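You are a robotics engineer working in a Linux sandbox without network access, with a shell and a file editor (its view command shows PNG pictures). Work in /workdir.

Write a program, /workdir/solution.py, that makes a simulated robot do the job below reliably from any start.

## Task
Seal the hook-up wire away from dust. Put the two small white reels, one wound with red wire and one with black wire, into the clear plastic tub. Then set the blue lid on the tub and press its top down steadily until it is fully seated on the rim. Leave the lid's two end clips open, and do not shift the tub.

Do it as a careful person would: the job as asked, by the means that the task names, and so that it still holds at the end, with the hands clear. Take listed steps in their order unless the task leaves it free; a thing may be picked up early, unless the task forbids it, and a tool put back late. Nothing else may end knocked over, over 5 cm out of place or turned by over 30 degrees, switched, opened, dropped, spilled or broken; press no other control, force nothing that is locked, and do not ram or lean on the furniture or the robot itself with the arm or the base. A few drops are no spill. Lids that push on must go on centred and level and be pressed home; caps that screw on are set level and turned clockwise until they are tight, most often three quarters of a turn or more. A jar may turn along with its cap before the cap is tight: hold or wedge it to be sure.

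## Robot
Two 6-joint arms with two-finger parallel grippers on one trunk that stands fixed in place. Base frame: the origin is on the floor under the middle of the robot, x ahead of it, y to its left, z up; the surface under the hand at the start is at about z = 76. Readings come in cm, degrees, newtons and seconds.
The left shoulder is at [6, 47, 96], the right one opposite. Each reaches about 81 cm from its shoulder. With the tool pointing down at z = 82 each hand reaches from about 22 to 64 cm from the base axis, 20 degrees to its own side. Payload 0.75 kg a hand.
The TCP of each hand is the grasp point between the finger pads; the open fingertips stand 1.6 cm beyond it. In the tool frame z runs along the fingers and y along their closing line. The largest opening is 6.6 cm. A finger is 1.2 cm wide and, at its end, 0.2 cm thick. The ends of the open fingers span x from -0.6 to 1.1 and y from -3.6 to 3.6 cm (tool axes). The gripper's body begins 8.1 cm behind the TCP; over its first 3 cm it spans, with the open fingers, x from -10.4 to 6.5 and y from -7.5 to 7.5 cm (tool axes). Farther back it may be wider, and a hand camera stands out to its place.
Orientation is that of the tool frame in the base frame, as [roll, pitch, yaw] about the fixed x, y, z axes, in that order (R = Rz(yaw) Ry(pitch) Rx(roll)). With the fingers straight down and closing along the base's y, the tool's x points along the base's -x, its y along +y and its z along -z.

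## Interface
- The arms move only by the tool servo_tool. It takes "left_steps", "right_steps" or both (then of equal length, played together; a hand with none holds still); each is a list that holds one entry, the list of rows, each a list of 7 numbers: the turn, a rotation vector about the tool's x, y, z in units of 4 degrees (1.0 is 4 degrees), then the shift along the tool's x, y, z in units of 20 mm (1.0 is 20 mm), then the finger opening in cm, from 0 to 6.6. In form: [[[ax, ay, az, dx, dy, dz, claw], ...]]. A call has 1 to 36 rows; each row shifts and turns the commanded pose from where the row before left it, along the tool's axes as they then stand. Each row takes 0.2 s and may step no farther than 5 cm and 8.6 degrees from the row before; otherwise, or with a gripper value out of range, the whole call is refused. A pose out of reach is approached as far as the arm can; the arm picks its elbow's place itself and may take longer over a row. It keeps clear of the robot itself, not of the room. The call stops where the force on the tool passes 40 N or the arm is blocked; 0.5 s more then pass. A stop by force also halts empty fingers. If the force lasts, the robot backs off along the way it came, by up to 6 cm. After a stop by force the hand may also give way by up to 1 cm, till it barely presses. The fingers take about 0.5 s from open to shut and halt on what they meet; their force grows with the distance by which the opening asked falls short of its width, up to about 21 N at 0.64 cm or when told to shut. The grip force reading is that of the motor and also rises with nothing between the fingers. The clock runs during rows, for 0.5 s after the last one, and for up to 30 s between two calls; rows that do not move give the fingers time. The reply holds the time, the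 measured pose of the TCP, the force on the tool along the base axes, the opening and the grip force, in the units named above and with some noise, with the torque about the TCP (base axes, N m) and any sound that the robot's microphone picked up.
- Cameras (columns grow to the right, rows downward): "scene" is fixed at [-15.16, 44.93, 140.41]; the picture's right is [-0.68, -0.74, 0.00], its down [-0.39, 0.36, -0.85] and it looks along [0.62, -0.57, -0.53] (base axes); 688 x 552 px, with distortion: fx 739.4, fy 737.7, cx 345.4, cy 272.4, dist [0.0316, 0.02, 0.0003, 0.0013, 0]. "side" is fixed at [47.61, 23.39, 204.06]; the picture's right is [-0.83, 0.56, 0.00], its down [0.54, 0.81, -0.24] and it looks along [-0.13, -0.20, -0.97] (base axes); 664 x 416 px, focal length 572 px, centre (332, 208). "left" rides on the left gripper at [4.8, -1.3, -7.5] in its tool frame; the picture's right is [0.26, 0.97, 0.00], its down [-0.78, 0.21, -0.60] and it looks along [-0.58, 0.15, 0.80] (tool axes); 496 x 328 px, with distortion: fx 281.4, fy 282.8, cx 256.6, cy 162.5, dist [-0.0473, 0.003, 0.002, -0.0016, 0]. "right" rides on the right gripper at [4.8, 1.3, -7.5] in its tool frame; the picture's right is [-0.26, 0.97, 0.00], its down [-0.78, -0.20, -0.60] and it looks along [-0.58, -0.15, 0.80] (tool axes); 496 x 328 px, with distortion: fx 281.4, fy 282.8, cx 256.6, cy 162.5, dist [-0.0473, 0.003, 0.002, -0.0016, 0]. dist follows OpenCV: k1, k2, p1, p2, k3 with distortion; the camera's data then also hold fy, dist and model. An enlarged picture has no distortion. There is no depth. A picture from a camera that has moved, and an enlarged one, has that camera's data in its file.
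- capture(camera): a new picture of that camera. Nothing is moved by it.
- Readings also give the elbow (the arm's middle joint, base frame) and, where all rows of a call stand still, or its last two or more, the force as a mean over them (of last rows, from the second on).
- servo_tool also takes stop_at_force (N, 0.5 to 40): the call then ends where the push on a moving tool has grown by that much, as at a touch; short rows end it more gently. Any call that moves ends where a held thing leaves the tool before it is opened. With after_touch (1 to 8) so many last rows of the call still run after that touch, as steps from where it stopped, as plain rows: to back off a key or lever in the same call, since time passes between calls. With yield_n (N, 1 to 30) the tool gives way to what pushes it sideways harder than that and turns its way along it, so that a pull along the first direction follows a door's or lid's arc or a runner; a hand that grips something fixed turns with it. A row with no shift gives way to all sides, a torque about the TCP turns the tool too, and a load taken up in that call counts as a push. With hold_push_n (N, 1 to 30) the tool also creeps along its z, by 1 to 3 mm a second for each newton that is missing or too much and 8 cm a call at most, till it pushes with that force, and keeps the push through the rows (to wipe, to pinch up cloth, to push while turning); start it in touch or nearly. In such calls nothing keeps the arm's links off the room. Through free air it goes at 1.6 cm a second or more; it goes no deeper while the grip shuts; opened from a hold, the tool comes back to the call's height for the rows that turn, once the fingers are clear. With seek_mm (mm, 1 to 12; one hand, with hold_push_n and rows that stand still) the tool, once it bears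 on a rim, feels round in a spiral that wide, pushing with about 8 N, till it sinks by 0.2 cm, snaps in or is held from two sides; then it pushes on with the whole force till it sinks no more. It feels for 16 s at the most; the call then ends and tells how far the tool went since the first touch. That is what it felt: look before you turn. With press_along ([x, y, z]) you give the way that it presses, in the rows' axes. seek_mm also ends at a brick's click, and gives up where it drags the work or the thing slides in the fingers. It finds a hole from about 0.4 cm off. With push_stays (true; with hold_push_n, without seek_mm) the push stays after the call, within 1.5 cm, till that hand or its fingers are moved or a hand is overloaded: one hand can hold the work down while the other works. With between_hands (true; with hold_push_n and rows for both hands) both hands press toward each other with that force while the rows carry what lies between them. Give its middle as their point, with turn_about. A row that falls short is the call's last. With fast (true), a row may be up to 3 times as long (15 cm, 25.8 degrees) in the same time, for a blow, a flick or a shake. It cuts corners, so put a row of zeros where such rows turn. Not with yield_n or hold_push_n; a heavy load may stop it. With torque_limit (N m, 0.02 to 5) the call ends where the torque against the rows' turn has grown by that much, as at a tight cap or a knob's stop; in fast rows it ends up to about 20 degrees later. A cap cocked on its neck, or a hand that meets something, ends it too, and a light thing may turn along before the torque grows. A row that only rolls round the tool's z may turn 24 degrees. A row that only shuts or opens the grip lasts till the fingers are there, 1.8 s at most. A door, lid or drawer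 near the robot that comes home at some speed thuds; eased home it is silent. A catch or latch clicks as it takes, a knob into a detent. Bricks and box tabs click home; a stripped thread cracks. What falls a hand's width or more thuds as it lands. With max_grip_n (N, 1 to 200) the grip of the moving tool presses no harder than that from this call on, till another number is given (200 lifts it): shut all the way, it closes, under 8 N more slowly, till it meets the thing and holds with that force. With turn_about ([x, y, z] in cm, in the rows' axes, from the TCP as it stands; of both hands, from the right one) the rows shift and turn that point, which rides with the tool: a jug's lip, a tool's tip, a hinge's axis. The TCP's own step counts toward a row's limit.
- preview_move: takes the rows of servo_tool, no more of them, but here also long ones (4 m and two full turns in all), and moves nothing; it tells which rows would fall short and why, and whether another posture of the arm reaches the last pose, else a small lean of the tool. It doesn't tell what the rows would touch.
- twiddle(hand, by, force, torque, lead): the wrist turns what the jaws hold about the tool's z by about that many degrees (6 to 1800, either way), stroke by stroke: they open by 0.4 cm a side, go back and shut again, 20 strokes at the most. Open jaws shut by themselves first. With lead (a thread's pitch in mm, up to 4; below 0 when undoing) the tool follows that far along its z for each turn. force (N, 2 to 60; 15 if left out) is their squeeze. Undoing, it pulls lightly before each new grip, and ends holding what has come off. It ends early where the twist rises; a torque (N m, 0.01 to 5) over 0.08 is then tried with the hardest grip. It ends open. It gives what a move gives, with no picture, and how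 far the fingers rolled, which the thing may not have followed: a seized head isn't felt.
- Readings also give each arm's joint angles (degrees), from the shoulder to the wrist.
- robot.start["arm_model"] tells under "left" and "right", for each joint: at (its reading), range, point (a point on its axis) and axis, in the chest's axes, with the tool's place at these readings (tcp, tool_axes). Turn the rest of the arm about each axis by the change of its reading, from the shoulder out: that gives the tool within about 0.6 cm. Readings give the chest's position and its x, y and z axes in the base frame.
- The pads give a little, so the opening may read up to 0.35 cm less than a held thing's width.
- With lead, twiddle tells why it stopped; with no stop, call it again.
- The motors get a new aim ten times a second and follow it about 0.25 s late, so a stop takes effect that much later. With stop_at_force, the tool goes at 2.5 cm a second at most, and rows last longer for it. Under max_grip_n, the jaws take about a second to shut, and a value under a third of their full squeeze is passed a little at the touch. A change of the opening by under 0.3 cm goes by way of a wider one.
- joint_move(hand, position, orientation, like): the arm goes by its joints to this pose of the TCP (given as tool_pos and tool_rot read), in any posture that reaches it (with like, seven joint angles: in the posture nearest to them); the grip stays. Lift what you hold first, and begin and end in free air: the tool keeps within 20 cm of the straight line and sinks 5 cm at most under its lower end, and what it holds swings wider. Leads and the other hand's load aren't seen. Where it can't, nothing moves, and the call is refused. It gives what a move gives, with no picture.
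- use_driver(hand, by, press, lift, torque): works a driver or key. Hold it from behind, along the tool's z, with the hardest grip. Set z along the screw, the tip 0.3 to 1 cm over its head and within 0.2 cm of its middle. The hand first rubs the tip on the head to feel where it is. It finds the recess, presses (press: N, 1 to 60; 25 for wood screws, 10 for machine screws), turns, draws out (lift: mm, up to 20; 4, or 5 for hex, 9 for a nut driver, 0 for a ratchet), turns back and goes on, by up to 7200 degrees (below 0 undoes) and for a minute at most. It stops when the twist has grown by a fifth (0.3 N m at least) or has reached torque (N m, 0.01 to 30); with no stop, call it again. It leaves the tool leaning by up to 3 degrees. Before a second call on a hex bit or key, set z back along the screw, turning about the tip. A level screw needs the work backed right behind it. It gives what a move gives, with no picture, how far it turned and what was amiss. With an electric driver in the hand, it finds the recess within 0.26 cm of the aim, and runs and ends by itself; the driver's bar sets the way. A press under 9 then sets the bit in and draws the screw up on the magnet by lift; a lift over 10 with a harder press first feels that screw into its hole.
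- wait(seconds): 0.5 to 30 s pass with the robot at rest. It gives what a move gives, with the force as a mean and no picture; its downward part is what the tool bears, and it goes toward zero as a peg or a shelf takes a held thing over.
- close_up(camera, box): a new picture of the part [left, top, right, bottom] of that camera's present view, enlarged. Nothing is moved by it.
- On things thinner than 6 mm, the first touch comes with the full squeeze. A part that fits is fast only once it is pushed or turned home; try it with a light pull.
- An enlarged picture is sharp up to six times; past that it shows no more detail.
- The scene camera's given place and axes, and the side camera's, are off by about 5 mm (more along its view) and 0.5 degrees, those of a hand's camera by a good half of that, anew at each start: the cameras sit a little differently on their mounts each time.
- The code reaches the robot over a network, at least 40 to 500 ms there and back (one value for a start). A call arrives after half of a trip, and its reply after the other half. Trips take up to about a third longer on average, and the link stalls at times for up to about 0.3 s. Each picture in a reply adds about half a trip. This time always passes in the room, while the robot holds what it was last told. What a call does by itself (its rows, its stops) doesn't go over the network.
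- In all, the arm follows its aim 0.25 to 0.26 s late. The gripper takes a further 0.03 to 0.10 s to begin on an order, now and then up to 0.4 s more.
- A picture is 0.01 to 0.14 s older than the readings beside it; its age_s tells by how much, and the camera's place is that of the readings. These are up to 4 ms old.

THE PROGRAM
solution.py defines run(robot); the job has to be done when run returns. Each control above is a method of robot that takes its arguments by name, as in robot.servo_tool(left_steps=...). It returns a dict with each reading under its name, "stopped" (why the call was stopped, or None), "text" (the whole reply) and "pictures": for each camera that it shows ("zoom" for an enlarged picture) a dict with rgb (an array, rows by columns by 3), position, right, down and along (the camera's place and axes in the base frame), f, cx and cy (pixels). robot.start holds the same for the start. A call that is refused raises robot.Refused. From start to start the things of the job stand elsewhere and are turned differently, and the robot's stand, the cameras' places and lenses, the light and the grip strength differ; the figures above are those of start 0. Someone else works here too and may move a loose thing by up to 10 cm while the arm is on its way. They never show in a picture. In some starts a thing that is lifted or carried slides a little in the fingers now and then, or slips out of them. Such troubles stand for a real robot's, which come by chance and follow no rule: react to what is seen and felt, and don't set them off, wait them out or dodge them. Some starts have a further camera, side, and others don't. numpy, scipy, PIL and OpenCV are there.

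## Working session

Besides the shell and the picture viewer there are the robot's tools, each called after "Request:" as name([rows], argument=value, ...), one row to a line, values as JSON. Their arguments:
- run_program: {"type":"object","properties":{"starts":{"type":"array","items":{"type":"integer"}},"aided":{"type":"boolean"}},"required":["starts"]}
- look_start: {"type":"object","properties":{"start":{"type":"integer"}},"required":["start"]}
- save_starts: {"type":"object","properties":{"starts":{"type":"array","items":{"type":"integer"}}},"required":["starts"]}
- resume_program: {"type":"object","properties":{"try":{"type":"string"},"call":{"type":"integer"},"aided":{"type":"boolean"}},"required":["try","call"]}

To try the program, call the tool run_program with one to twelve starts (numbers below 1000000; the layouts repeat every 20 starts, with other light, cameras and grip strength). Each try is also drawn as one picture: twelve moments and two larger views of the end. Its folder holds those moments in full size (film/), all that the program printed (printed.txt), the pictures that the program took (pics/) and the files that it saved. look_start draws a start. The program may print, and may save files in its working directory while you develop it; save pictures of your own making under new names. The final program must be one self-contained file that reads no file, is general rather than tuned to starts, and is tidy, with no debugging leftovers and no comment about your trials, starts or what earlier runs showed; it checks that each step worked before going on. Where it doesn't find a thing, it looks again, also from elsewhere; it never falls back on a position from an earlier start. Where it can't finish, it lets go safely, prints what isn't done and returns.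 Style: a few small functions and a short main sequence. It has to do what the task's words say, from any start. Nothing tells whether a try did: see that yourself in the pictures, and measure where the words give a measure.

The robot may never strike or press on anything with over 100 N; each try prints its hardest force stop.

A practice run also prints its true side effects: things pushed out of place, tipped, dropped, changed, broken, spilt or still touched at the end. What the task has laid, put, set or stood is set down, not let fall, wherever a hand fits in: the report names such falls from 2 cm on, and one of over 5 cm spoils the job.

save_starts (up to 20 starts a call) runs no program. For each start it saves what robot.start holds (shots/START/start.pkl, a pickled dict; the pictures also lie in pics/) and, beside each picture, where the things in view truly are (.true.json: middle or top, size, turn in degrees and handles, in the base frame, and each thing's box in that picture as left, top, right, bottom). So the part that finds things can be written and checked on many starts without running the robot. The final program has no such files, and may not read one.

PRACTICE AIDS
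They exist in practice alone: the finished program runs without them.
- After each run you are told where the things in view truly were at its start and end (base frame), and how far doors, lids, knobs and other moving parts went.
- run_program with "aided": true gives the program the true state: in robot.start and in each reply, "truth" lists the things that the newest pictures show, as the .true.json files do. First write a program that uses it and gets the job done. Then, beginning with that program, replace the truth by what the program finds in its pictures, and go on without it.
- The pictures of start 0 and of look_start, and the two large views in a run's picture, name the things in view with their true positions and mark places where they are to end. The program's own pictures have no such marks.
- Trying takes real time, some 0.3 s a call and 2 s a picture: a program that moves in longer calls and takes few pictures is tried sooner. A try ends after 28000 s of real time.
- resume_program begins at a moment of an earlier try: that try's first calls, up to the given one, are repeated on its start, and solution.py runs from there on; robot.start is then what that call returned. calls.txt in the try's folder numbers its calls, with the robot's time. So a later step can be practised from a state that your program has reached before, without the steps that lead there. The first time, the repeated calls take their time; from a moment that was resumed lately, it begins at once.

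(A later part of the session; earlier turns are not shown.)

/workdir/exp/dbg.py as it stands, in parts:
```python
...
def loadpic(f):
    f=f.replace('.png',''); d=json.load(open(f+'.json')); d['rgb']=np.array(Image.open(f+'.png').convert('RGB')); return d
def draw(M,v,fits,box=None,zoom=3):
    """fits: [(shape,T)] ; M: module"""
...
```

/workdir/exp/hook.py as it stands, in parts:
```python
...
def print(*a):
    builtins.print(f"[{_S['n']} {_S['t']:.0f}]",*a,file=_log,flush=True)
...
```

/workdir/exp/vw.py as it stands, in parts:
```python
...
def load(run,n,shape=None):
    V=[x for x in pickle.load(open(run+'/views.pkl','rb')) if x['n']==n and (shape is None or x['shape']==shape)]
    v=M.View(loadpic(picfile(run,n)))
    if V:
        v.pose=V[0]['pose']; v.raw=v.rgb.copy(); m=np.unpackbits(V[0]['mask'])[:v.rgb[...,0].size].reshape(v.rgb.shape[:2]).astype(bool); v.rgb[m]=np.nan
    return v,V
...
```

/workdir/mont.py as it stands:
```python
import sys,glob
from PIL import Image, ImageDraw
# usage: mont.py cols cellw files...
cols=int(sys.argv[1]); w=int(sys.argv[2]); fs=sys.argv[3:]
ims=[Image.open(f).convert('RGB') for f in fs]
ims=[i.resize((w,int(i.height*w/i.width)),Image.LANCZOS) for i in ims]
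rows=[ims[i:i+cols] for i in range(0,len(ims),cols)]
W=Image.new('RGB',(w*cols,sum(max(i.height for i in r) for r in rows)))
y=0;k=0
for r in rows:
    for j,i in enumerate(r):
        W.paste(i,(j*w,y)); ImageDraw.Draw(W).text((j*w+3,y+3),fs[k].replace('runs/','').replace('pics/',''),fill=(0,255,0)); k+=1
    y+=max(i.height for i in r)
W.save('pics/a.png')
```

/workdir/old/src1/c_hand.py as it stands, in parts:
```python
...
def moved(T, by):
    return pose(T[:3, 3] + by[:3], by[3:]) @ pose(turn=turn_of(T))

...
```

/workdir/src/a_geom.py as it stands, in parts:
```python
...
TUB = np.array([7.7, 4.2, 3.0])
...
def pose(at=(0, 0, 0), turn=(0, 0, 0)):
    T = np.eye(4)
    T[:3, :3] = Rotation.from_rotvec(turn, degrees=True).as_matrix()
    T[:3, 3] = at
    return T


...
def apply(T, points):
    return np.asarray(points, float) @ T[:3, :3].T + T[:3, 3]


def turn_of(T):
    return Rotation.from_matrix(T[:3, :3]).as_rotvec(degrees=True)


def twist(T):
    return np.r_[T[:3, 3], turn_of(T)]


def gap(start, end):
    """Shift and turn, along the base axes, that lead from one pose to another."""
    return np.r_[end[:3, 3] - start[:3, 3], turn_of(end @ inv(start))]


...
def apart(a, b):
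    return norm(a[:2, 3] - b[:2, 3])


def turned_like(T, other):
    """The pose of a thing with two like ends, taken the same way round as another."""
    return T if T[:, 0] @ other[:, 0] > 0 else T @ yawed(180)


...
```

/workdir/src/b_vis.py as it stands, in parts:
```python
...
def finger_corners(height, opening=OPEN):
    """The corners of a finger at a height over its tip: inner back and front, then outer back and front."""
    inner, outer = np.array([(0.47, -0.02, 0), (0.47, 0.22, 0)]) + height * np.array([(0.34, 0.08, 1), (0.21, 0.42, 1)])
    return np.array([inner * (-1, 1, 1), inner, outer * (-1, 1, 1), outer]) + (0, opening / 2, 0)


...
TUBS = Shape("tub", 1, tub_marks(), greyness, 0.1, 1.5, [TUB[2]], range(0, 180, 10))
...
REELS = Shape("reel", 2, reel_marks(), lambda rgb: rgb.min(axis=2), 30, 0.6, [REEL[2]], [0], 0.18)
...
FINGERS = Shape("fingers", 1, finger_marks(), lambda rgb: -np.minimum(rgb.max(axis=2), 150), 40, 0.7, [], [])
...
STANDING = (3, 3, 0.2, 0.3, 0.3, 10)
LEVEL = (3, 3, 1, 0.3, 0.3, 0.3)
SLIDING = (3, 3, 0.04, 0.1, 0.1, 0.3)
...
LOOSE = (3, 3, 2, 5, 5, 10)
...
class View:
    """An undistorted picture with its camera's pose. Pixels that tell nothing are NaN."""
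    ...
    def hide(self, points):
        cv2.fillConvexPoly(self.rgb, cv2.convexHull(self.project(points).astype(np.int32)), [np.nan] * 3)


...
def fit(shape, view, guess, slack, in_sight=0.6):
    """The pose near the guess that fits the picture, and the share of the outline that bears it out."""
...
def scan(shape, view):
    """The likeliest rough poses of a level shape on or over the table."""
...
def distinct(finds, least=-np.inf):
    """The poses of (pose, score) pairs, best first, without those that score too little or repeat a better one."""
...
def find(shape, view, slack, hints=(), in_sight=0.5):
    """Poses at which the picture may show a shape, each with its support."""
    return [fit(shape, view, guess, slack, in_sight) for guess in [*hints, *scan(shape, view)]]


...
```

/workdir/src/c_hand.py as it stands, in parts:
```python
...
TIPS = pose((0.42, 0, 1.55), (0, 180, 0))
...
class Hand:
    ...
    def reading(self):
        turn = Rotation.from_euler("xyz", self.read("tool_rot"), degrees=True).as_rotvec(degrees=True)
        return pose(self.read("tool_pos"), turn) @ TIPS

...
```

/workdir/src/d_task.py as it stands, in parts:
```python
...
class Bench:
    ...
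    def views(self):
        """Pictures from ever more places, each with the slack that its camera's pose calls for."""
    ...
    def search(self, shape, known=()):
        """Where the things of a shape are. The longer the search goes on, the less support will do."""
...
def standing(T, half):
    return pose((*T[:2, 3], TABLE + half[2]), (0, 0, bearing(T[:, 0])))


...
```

View /workdir/pics/a.png

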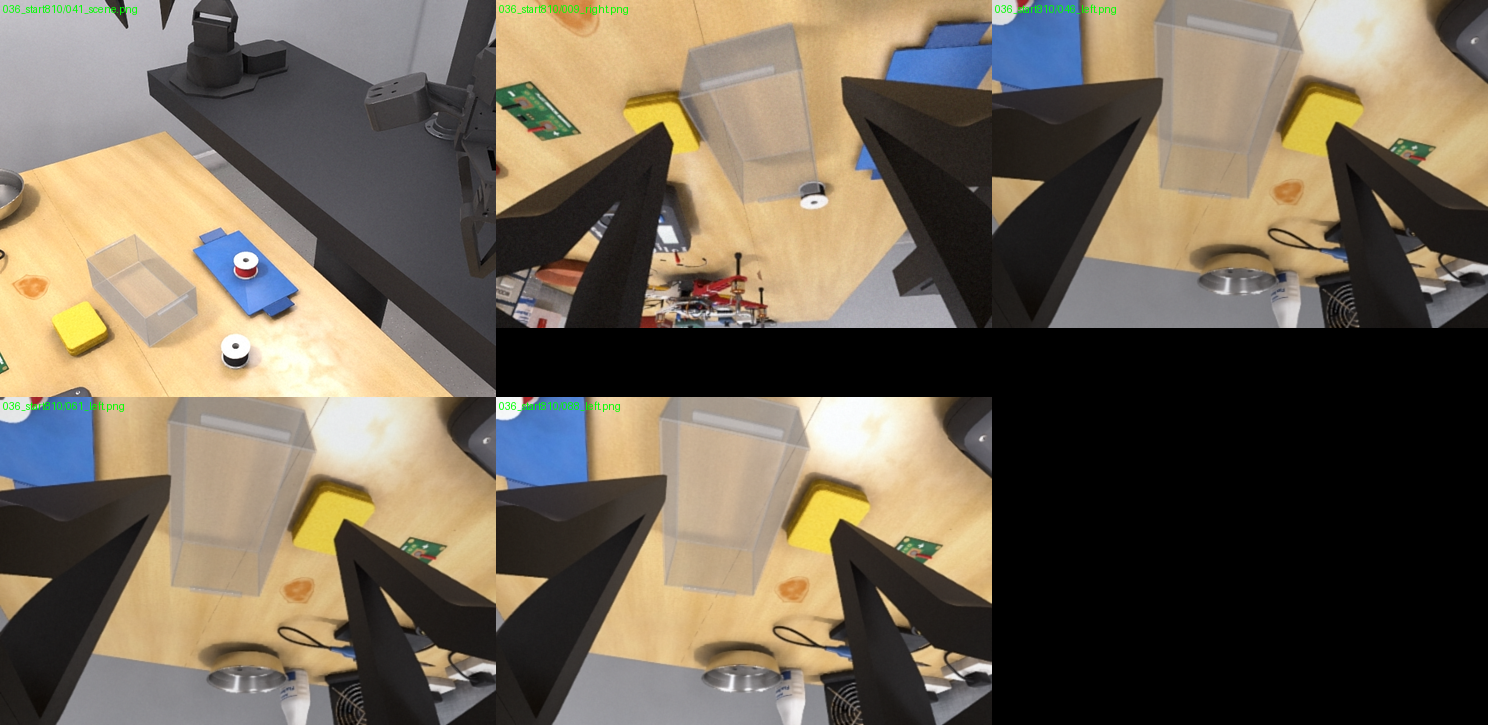

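```bash
cd /workdir && cat exp/dbg.py; cat > exp/r810.py <<'E'
from dbg import *
import d_task as M, glob
from d_task import *
np.set_printoptions(precision=2,suppress=True,linewidth=200)
R='runs/036_start810/pics/'
sc=View(loadpic(R+'041_scene.png'))
f=find(TUBS,sc,STANDING); print([(twist(T),round(s,2)) for T,s in f][:2])
tub=standing(distinct(f)[0],TUB)
def nominal(side):
    s=1 if side=='left' else -1
    ax=np.column_stack([[.26*s,.97,0],[-.78,.21*s,-.6],[-.58,.15*s,.8]])
    return pose((4.8,-1.3*s,-7.5),turn_of(ax))
for side in ('right','left'):
    mount=None
    for fn in sorted(glob.glob(R+f'*_{side}.png'))[1:(2 if side=='right' else 5)]:
        v=View(loadpic(fn)); reading=v.pose@inv(nominal(side))@TIPS
        if mount is None:
            F,s=fit(FINGERS,v,reading,[.3]*6); mount=inv(F)@v.pose; print('fingers',twist(inv(reading)@F),s)
        v.pose=reading@mount
        finger = np.concatenate([finger_corners(h, 6.6) for h in (0, 6)])
        for k in (1,-1): v.hide(apply(reading,finger*(1,k,1)))
        for T,s in find(TUBS,v,LOOSE,[tub],.3):
            T=turned_like(T,tub); e=gap(reading,tub@inv(T)@reading)
            if s>.6: print(fn[-12:],round(s,2),twist(T),'err',e,norm(e[:3]).round(2),norm(e[3:]).round(1))
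E
python3 exp/r810.py; grep -h "align" runs/*/log.txt | python3 -c "
import sys,re,numpy as np
E=[]
for l in sys.stdin:
    m=re.search(r'align \w+ \[([^\]]*)\]',l)
    if m:
        e=np.array(m.group(1).split(),float)
        if len(e)==6: E.append((np.linalg.norm(e[:3]),np.linalg.norm(e[3:])))
E=np.array(E); print(len(E),np.percentile(E,[50,90,99,100],axis=0))"
```

```text
import sys,pickle; sys.path.insert(0,'src')
import numpy as np, cv2
from PIL import Image
np.set_printoptions(precision=2, suppress=True, linewidth=170)
import json
def loadpic(f):
    f=f.replace('.png',''); d=json.load(open(f+'.json')); d['rgb']=np.array(Image.open(f+'.png').convert('RGB')); return d
def draw(M,v,fits,box=None,zoom=3):
    """fits: [(shape,T)] ; M: module"""
    im=cv2.resize(np.nan_to_num(v.rgb).astype(np.uint8),None,fx=zoom,fy=zoom,interpolation=cv2.INTER_CUBIC); P=[]
    for k,(sh,T) in enumerate(fits):
        at,out,sil=M.outline(v,M.apply(T,sh.marks)); P.append(at[sil])
        for p in at[sil]: cv2.circle(im,tuple(((p+.5)*zoom-.5).round().astype(int).tolist()),2,[(255,0,0),(0,200,0),(0,0,255),(255,0,255)][k%4],-1)
    if box:
        P=np.concatenate(P); c=(P.min(0)+P.max(0))/2*zoom; h=max(np.ptp(P,axis=0))*zoom*.6
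        return Image.fromarray(im).crop((c[0]-h,c[1]-h*.8,c[0]+h,c[1]+h*.8))
    return Image.fromarray(im)
[(array([48.59,  0.72, 78.94, -0.09,  0.17, 99.25]), np.float64(1.0)), (array([48.58,  0.72, 78.94, -0.08,  0.16, 99.24]), np.float64(1.0))]
fingers [ 0.09  0.07 -0.15 -0.01 -0.01 -0.17] 0.9821428571428571
09_right.png 1.0 [47.62  1.21 78.53  0.95  3.32 99.95] err [ 0.35 -0.8   0.13  1.68 -2.53 -0.73] 0.89 3.1
09_right.png 1.0 [47.62  1.21 78.53  0.97  3.3  99.95] err [ 0.36 -0.8   0.14  1.66 -2.53 -0.72] 0.89 3.1
09_right.png 0.74 [47.02  4.09 78.63  2.59  5.01 99.82] err [ 0.58 -3.71 -0.05  1.88 -4.58 -0.64] 3.76 5.0
fingers [ 0.24 -0.04 -0.46 -0.03 -0.01  0.16] 1.0
046_left.png 0.62 [47.63  1.53 80.45 12.64  5.65 99.57] err [ -0.62  -0.3   -2.21  -3.41 -11.67  -0.74] 2.31 12.2
054_left.png 0.68 [47.52  1.59 80.51 12.65  6.39 99.76] err [ -0.58  -0.42  -2.22  -2.92 -12.09  -0.94] 2.34 12.5
061_left.png 0.66 [47.53  1.7  80.5  12.74  6.91 99.86] err [ -0.57  -0.58  -2.18  -2.62 -12.44  -1.06] 2.33 12.8
068_left.png 0.66 [47.58  1.59 80.51 13.25  6.59 99.6 ] err [ -0.7   -0.4   -2.25  -3.13 -12.62  -0.83] 2.38 13.0
436 [[ 0.88952231  3.13704403]
 [ 1.83639591  6.02021734]
 [ 2.14765449  8.31174086]
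 [ 2.47895139 10.2045725 ]]
```

```bash
cd /workdir && cat >> exp/r810.py <<'E'
print('---')
v=View(loadpic(R+'046_left.png')); raw=v.rgb.copy(); reading=v.pose@inv(nominal('left'))@TIPS; v.pose=reading@mount
for k in (1,-1): v.hide(apply(reading,finger*(1,k,1)))
true=pose((47.8,2,79),(0,0,99))
F=find(TUBS,v,LOOSE,[tub,true],.3)
for T,s in F: print(twist(T),round(s,2))
print('scan',[twist(T) for T in scan(TUBS,v)])
for T,s in F:
    T2,s2=fit(TUBS,v,T,LOOSE,.3); print('refit',twist(T2),round(s2,2))
draw(M,v,[(TUBS,F[0][0]),(TUBS,tub)],zoom=2).save('pics/b1.png'); draw(M,v,[(TUBS,F[1][0]),(TUBS,true)],zoom=2).save('pics/b2.png')
E
python3 exp/r810.py | sed -n '/---/,$p'; python3 mont.py 2 800 pics/b1.png pics/b2.png
```

```text
---
[48.32  0.21 80.07  0.49 -6.11 99.54] 0.51
[47.56  1.7  80.55 13.53  6.9  99.52] 0.62
[47.63  1.53 80.45 12.64  5.65 99.57] 0.62
[ 66.8  -48.12  79.18  11.62   0.2   79.46] 0.46
[ 71.8  -47.67  78.17   9.45   7.7  -10.82] 0.45
[ 56.48 -57.31  79.17   0.15   0.26  10.  ] 0.32
scan [array([ 48.,   1.,  79.,   0.,   0., 100.]), array([ 68., -50.,  79.,   0.,   0.,  70.]), array([ 71., -48.,  79.,   0.,   0.,   0.]), array([ 57., -57.,  79.,   0.,   0.,  10.])]
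refit [48.32  0.21 80.08  0.28 -6.3  99.53] 0.49
refit [47.54  1.7  80.57 14.27  7.22 99.45] 0.63
refit [47.54  1.69 80.55 14.22  6.98 99.43] 0.62
refit [ 65.97 -45.89  79.95  12.49   0.11  83.18] 0.45
refit [ 72.42 -48.42  77.84  10.     7.76 -15.11] 0.45
refit [ 56.48 -57.38  79.15   0.1    0.33   9.78] 0.32
```

View /workdir/pics/a.png

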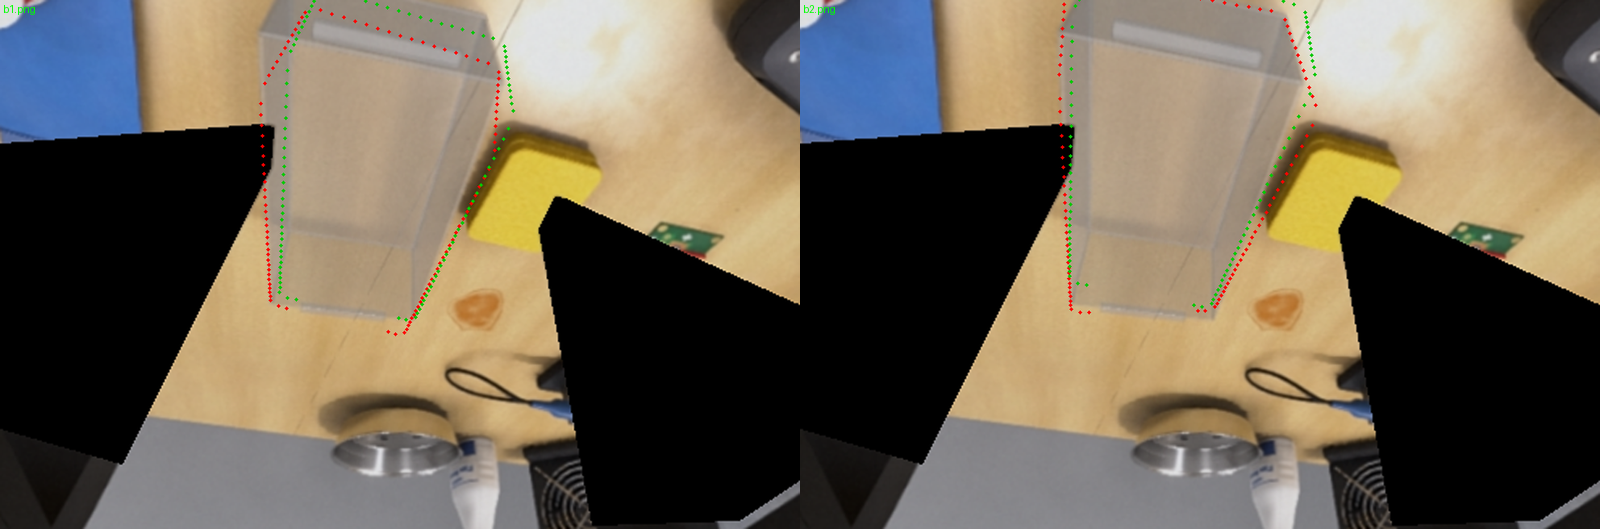

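```bash
cd /workdir && nproc; head -3 src/d_task.py src/c_hand.py; cat build.py; cat > exp/ds_tub.py <<'E'
# first tub inspection of each hand in the unaided runs -> exp/ds_tub.pkl
from dbg import *
import glob, os
from d_task import *
from multiprocessing import Pool
def nominal(side):
    s=1 if side=='left' else -1
    return pose((4.8,-1.3*s,-7.5),turn_of(np.column_stack([[.26*s,.97,0],[-.78,.21*s,-.6],[-.58,.15*s,.8]])))
def handview(fn,side,mount=None):
    v=View(loadpic(fn)); reading=v.pose@inv(nominal(side))@TIPS
    if mount is None: mount=inv(fit(FINGERS,v,reading,[.3]*6)[0])@v.pose
    v.pose=reading@mount
    finger=np.concatenate([finger_corners(h,6.6) for h in (0,6)])
    for k in (1,-1): v.hide(apply(reading,finger*(1,k,1)))
    return v,reading,mount
def one(R):
    out=[]; P=sorted(f for f in glob.glob(R+'/pics/*.png') if '/000_' not in f)
    sc=[f for f in P if 'scene' in f][0]; tub=standing(distinct(find(TUBS,View(loadpic(sc)),STANDING))[0],TUB)
    for side in ('left','right'):
        for fn in P:
            if side in fn and loadpic(fn)['position'][2]<101:
                v,reading,mount=handview(fn,side); out.append(dict(fn=fn,side=side,mount=mount,tub=tub)); break
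    return out
if __name__=='__main__':
    runs=sorted(sum((glob.glob(f'runs/{k}_*') for k in '025 026 028 029 033 035 036'.split()),[]))
    with Pool(4) as p: D=sum(p.map(one,runs),[])
    pickle.dump(D,open('exp/ds_tub.pkl','wb')); print(len(D))
E
cat > exp/ev_tub.py <<'E'
from ds_tub import *
import time
def one(d):
    v,reading,_=handview(d['fn'],d['side'],d['mount']); tub=d['tub']; t=time.process_time()
    T,s=max(find(TUBS,v,LOOSE,[tub],.3),key=lambda f:f[1]); T=turned_like(T,tub); t=time.process_time()-t
    rng=np.random.default_rng(0)
    F=[fit(TUBS,v,moved(tub,rng.normal(size=6)*(1,1,.7,2,2,2)),LOOSE,.3) for _ in range(24)]
    B,b=max(F,key=lambda f:f[1]); n=sum(f[1]>b-.04 for f in F)
    return s,b,n,gap(T,B),gap(reading,tub@inv(B)@reading),d['fn'][5:],t
if __name__=='__main__':
    with Pool(4) as p: O=p.map(one,pickle.load(open('exp/ds_tub.pkl','rb')))
    O.sort(key=lambda o:o[0])
    for o in O[:14]: print(f'{o[0]:.2f} {o[1]:.2f} {o[2]:2d}',*o[3:-1])
    print(np.percentile([o[0] for o in O],[5,10,25,50]),np.mean([o[-1] for o in O]))
E
export OMP_NUM_THREADS=1; time python3 exp/ds_tub.py && time python3 exp/ev_tub.py
```

```text
2
==> src/d_task.py <==
from c_hand import *
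# ---------------------------------------------------------------- planning


==> src/c_hand.py <==
from b_vis import *
# ---------------------------------------------------------------- hands
# A hand's frame lies between its fingertips, with z up the fingers and x the way its camera looks.
import re,sys
parts=[re.sub(r'^from [a-z]_\w+ import \*\n','',open(f).read(),flags=re.M).strip('\n') for f in sys.argv[1:]]
open('solution.py','w').write('\n\n\n'.join(parts)+'\n')
122
0.62 0.99  8 [ 0.09 -0.09 -0.77 -6.18 -8.41  1.95] [ 0.65 -1.2  -0.25  3.   -3.35 -2.3 ] 036_start810/pics/046_left.png
0.85 0.94 10 [ 0.41 -2.8  -0.13  0.55 -0.57  0.13] [-2.13 -0.57  0.31 -2.22  0.76  4.06] 036_start818/pics/009_left.png
0.90 0.90 15 [ 0.   -0.    0.   -0.05 -0.02  0.  ] [-0.23  0.02  0.31  0.94 -0.36 -0.6 ] 029_start531/pics/048_right.png
0.91 0.94 14 [-0.   -0.    0.    0.01  0.07  0.04] [-0.38  0.11  0.29  1.1  -0.3  -0.42] 036_start811/pics/071_right.png
0.93 0.93 13 [-0.   -0.    0.   -0.01  0.02 -0.01] [-1.25 -0.32  0.23 -0.84  1.    2.66] 025_start203/pics/047_left.png
0.93 0.94 16 [ 0.    0.   -0.   -0.02 -0.14 -0.02] [-0.5  -0.4   0.32 -2.72  0.79  4.15] 033_start718/pics/009_left.png
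0.93 0.93 11 [ 0.    0.   -0.01 -0.03 -0.05 -0.  ] [-0.6   0.43  0.18  0.62 -0.21 -0.67] 026_start211/pics/048_right.png
0.93 0.93 17 [ 0.    0.   -0.01 -0.04 -0.01 -0.01] [-0.14 -0.44  0.24  1.27  0.29 -1.58] 035_start807/pics/009_right.png
0.93 0.93 19 [ 0.    0.    0.    0.02 -0.03 -0.  ] [-0.29  0.28 -0.26  3.07 -2.56 -1.95] 026_start210/pics/044_left.png
0.93 0.95 19 [ 0.   -0.   -0.   -0.03 -0.07 -0.01] [-0.04  0.45  0.28 -2.78 -0.04  3.95] 029_start538/pics/009_left.png
0.94 0.94 18 [ 0.    0.   -0.   -0.03 -0.06 -0.01] [-0.82  0.41  0.31 -2.52  0.4   3.47] 026_start218/pics/009_left.png
0.94 0.93 13 [ 0.   -0.    0.   -0.02 -0.04  0.  ] [-0.75 -0.15  0.27  0.93  0.26 -0.29] 033_start711/pics/046_right.png
0.95 0.95 17 [-0.01  0.    0.    0.02  0.14 -0.  ] [ 0.05 -0.17 -0.31  3.16 -3.29 -1.93] 029_start530/pics/067_left.png
0.95 0.95 19 [ 0.   -0.   -0.    0.03 -0.09 -0.01] [-0.34 -0.15  0.12 -1.71  0.29  2.15] 035_start807/pics/045_left.png
[0.93 0.95 0.98 1.  ] 0.5525321321557375
real	0m23.050s
user	0m44.043s
sys	0m1.151s

real	1m24.313s
user	2m40.874s
sys	0m3.980s
```

```bash
cd /workdir && ls -d runs/*/views.pkl | cut -c6-8 | sort | uniq -c | tr '\n' ' '; cat > exp/ev_all.py <<'E'
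from dbg import *
import glob, vw
from d_task import *
from multiprocessing import Pool
def one(R):
    out=[]
    for x in pickle.load(open(R+'/views.pkl','rb')):
        if not len(x['hints']) or x['slack']==0 or tuple(x['slack']) not in (LOOSE,SLIDING,LEVEL): continue
        try: v,V=vw.load(R,x['n'],x['shape'])
        except Exception as e: continue
        v.pose=x['pose']; sh=vw.SH[x['shape']]; last=x['hints'][0]
        def best(F):
            F=[f for f in F if apart(f[0],last)<(3.5 if sh is REELS else 6)] or [(last,0)]
            T,s=max(F,key=lambda f:f[1]); return turned_like(T,last),s
        F=find(sh,v,x['slack'],[last],x['in_sight'])
        G=[fit(sh,v,last@pose((.8*sh.reach*a,.8*sh.reach*b,0)),x['slack'],x['in_sight']) for a,b in list(product((0,1,-1),repeat=2))[1:]]
        out.append(dict(R=R,n=x['n'],kind=(x['shape'],tuple(x['slack']),x['in_sight']),old=best(F),new=best(F+G),F=F,G=G,last=last))
    return out
if __name__=='__main__':
    runs=[f[:-10] for f in sorted(glob.glob('runs/*/views.pkl')) if int(f[5:8])>=19]
    with Pool(2) as p: O=sum(p.map(one,runs,1),[])
    pickle.dump(O,open('exp/ev_all.pkl','wb')); print(len(runs),len(O))
E
cat > exp/ev_all2.py <<'E'
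from dbg import *
from d_task import *
O=pickle.load(open('exp/ev_all.pkl','rb'))
for k in sorted({o['kind'] for o in O}):
    K=[o for o in O if o['kind']==k]; print(k,len(K),'old',np.percentile([o['old'][1] for o in K],[0,2,5,10,50]),'new',np.percentile([o['new'][1] for o in K],[0,2,5,10,50]))
    for o in K:
        g=gap(o['old'][0],o['new'][0])
        if norm(g[:3])>.12 and o['new'][1]>=.7: print('    ',o['R'][5:],o['n'],f"{o['old'][1]:.2f} {o['new'][1]:.2f}",g,'from last',gap(o['last'],o['old'][0])[:3])
E
export OMP_NUM_THREADS=1; time python3 exp/ev_all.py && python3 exp/ev_all2.py
```

```text
      1 010       3 012       1 013       3 014       3 015       2 016       3 017       2 018       6 019       2 020       3 022       2 023       8 024       2 030       4 031       6 032 33 750
('lid', (3, 3, 2, 5, 5, 10), 0.5) 210 old [0.95 0.98 0.99 0.99 1.  ] new [0.95 0.98 0.99 0.99 1.  ]
('reel', (3, 3, 1, 0.3, 0.3, 0.3), 0.5) 249 old [0.   0.11 0.58 0.91 1.  ] new [0.   0.16 0.58 0.92 1.  ]
('tub', (3, 3, 0.04, 0.1, 0.1, 0.3), 0.15) 50 old [0.97 0.97 0.99 1.   1.  ] new [0.97 0.97 1.   1.   1.  ]
('tub', (3, 3, 1, 0.3, 0.3, 0.3), 0.25) 33 old [0.91 0.91 0.92 0.95 0.98] new [0.91 0.91 0.92 0.95 1.  ]
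('tub', (3, 3, 2, 5, 5, 10), 0.25) 25 old [0.14 0.5  0.89 0.95 0.98] new [0.25 0.55 0.89 0.96 0.98]
('tub', (3, 3, 2, 5, 5, 10), 0.3) 183 old [0.88 0.92 0.94 0.96 1.  ] new [0.88 0.92 0.94 0.96 1.  ]
real	6m1.579s
user	11m6.406s
sys	0m13.632s
```

```bash
cd /workdir && cat > exp/ev_all3.py <<'E'
from dbg import *
from d_task import *
O=pickle.load(open('exp/ev_all.pkl','rb'))
for o in O:
    if o['new'][1]<.85: 
        T,s=max(o['F'],key=lambda f:f[1]); print(o['R'][5:],o['n'],o['kind'][0],f"{o['old'][1]:.2f} {o['new'][1]:.2f} best anywhere {s:.2f} at {apart(T,o['last']):.1f}")
E
python3 exp/ev_all3.py; ls runs/036_start811/pics/*.png | xargs -n1 basename | tr '\n' ' '
```

```text
019_start29 36 reel 0.00 0.00 best anywhere 0.50 at 47.3
019_start29 111 reel 0.82 0.84 best anywhere 0.82 at 0.2
019_start29 125 reel 0.82 0.82 best anywhere 0.82 at 0.2
019_start29 139 reel 0.84 0.84 best anywhere 0.84 at 0.2
019_start29 153 reel 0.84 0.84 best anywhere 0.84 at 0.1
019_start29 167 reel 0.84 0.84 best anywhere 0.84 at 0.2
022_start57 70 reel 0.24 0.24 best anywhere 0.65 at 37.9
022_start57 137 reel 0.31 0.31 best anywhere 1.00 at 14.6
023_start25 39 reel 0.02 0.11 best anywhere 1.00 at 5.1
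023_start25 88 reel 0.29 0.33 best anywhere 0.53 at 21.0
023_start47 14 reel 0.00 0.02 best anywhere 0.96 at 6.5
023_start47 48 reel 0.27 0.27 best anywhere 0.69 at 39.5
023_start47 111 reel 0.37 0.37 best anywhere 1.00 at 18.8
023_start47 111 reel 0.37 0.37 best anywhere 1.00 at 18.8
024_start41 16 reel 0.12 0.16 best anywhere 0.93 at 5.6
024_start42 79 reel 0.00 0.15 best anywhere 0.96 at 6.3
024_start58 15 reel 0.00 0.00 best anywhere 0.58 at 46.0
032_start219 77 reel 0.82 0.82 best anywhere 0.82 at 0.2
032_start328 26 tub 0.14 0.25 best anywhere 1.00 at 8.8
032_start530 15 reel 0.42 0.42 best anywhere 1.00 at 8.0
000_left.png 000_right.png 000_scene.png 000_side.png 004_scene.png 005_scene.png 006_scene.png 009_left.png 011_left.png 012_left.png 018_left.png 028_scene.png 029_scene.png 030_scene.png 031_side.png 034_left.png 036_left.png 039_left.png 043_left.png 051_left.png 066_scene.png 067_scene.png 068_scene.png 071_right.png 075_right.png 076_right.png 081_right.png 089_right.png 092_right.png 104_right.png 107_scene.png 108_scene.png 109_scene.png 111_right.png 114_right.png 116_right.png 120_right.png 127_right.png 130_right.png 142_right.png 145_scene.png 146_scene.png 147_scene.png 148_scene.png 149_scene.png 150_scene.png 152_right.png 155_right.png 159_right.png 165_right.png 169_right.png 171_right.png 183_right.png 199_right.png 
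```

View /workdir/runs/036_start811/film.png

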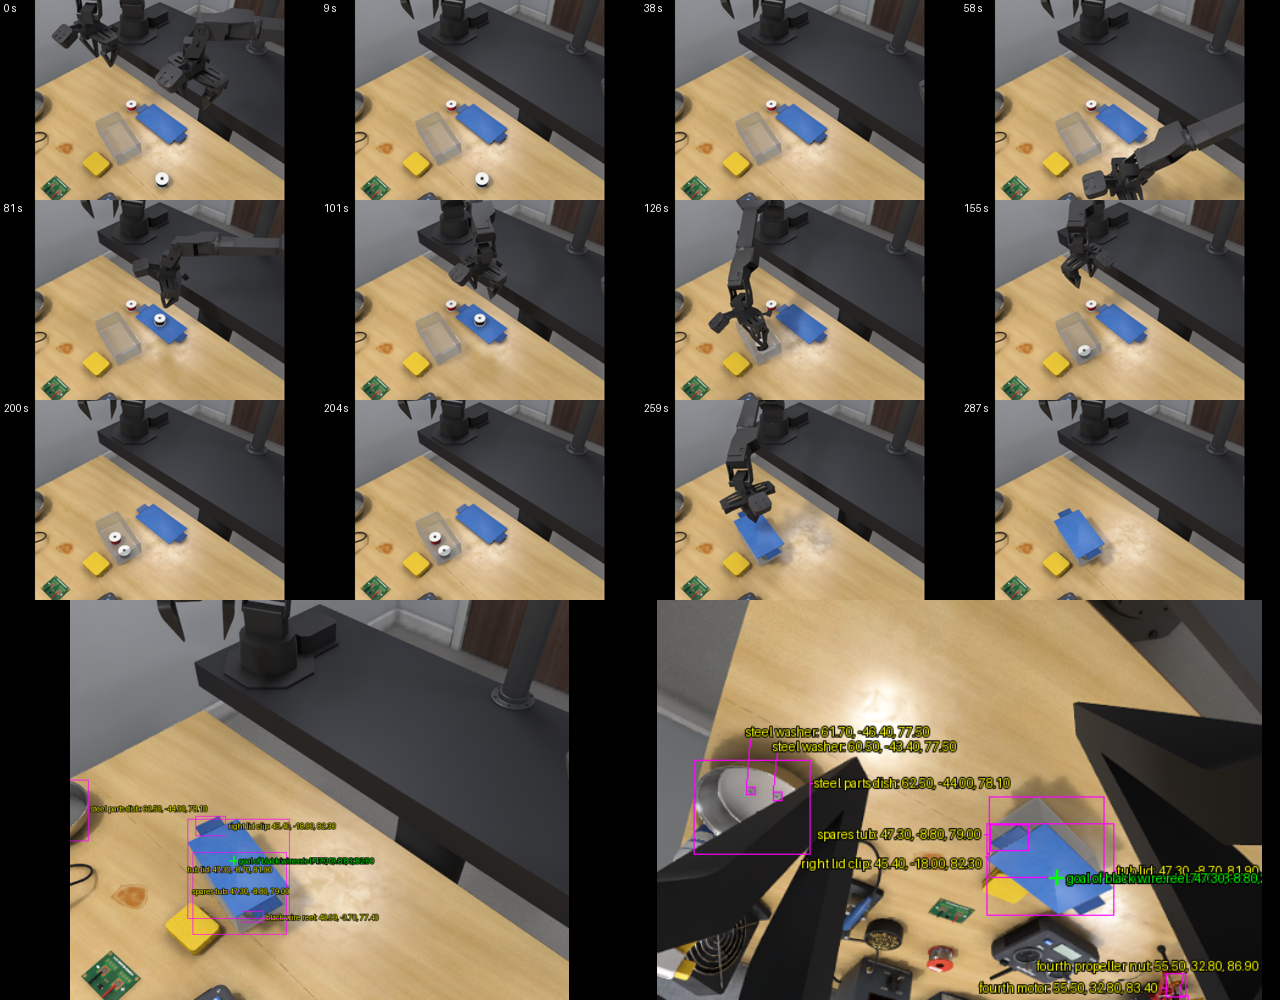

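```bash
cd /workdir && sh rg.sh runs/032_start328 1 48 2>/dev/null | cut -c1-220 | head -40 || true; cat rg.sh; cd /workdir && python3 exp/vw.py runs/032_start328 26:tub
```

```text
[3 6] find tub 1.00 1.00 1.00 0.63 [ 59.7 59.5 79. 0. 0.1 134.2]
[4 6] find lid 1.00 0.48 0.23 0.25 [ 45.5 54.4 76.4 -0.1 -0.3 135.4]
[4 6] find lid 1.00 1.00 0.25 0.25 [ 44.5 54.7 75.6 0.5 -0.8 135.1]
[5 6] find reel 1.00 1.00 0.31 0.36 [66.9 44.3 77.2 0. 0.1 -0. ] [43.4 76.2 77.2 0. 0.1 -0. ]
[5 6] find lying 0.29 0.29 0.46 0.44
[5 6] STEP stow_reel left
[7 18] find tub 0.34 0.99 0.53 0.27 0.71 [ 61.7 60.6 79. -1.3 -3.6 135. ] d [ 2.07 1.18 -0.05]
[7 18] align left [-1.64 -0.68 0.14 -2.24 2.03 -0.83] change [-1.64 -0.68 0.14 -2.24 2.03 -0.83]
[7 18] find reel 1.00 0.50 0.20 0.33 [66.6 44.7 77.3 -0.1 -0.1 -0. ]
[7 18] find lying 0.56 0.24 0.32 0.18
[8 24] true spares tub [ 57.2 67.1 79. 132. 0. ]
[10 25] find reel 0.18 1.00 0.42 0.56 0.38 [66.7 42. 77.8 -0.2 -0.2 -0. ] d [-0.23 -2.22 0.6 ]
[12 27] find reel 1.00 1.00 0.42 0.47 0.24 [66.6 42. 77.9 -0.4 -0.3 0. ] d [-0.06 -0.02 0.12]
[13 28] grip left 5.6 5.6 [ 59.87 39.65 86.09 5.03 -29.45 19.17]
[16 32] find reel 1.00 0.98 0.42 0.29 0.53 [66.6 42.6 77.7 -0.7 -0.5 -0. ] d [-0.03 0.63 -0.15]
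[20 38] grip left 0.0 3.68 [ 66.78 42.54 77.76 3.92 -30.25 19.8 ]
[21 41] true red wire reel [ 68.5 43.9 85.3 -48. 1. ]
[23 42] HELD reel 1.00 [-0.03 -0. 0.02 -1.45 -0.43 1.89]
[24 46] true red wire reel [ 55.1 59. 89.5 -28. 40. ]
[26 48] HELD reel 0.85 [-0.15 -0. 0.17 0.66 -1.69 -0.54]
[26 48] find tub 0.14 1.00 0.60 0.71 0.76 [ 55.3 67.1 79.1 -0.1 0.2 133.2] [ 50.8 72.1 78.8 -3.6 0.4 132.1] d [-4.3 7.62 0.06]
[26 48] stow_reels: the tub is not where it was
[26 48] STEP put_back left
[27 53] true red wire reel [ 68.3 44.4 86.5 -50. 3. ]
[28 53] find tub 1.00 1.00 1.00 0.44 [ 55.5 67.1 79. 0.1 0. 132.5]
[29 56] true red wire reel [ 64.6 42.9 85.7 -49. 3. ]
[30 58] true red wire reel [ 65.7 43.1 82.7 -49. 3. ]
[31 60] true red wire reel [ 67. 43.7 80.1 -49. 3. ]
[32 62] true red wire reel [ 68.1 44. 78.6 -49. 3. ]
[34 64] true red wire reel [ 68.7 44.1 77.2 -51. 0. ]
[34 64] grip left 5.6 5.57 [ 67.09 42.73 78.21 5.12 -28.23 18.62]
[38 74] grip left 6.6 6.56 [ 28.45 35.88 103.85 0.71 -1.91 -49.95]
[39 74] find tub 1.00 1.00 1.00 0.44 [ 55.5 67.1 79. 0.1 0. 132.5]
[40 74] find lid 1.00 0.48 0.23 0.21 [ 45.5 54.4 76.4 -0.1 -0.3 135.5]
[40 74] find lid 1.00 1.00 0.26 0.39 [ 44.4 54.7 75.5 0.6 -0.7 135.1]
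[41 74] find reel 1.00 1.00 0.29 0.36 [67.3 44. 77.2 0. 0.1 -0. ] [43.4 76.2 77.2 0. 0.1 -0. ]
[41 74] find lying 0.32 0.52 0.29 0.46
[41 74] STEP stow_reel left
[43 86] find tub 0.96 0.96 0.96 0.55 0.27 [ 55.4 67.3 78.9 1.4 0.2 132.9] d [-0.06 0.16 -0.09]
[43 86] align left [-1.74 -0.74 0.06 -2.54 0.98 -1.2 ] change [-0.09 -0.06 -0.08 -0.31 -1.05 -0.36]
# rg.sh run from to : log lines of a range of calls
awk -v a=$2 -v b=$3 '{n=substr($1,2)+0} n>=a&&n<=b' $1/log.txt | sed -E 's/ +/ /g; s/np.float64//g; s/([0-9]\.[0-9]{2})[0-9]+/\1/g' | cut -c1-${W:-160}
```

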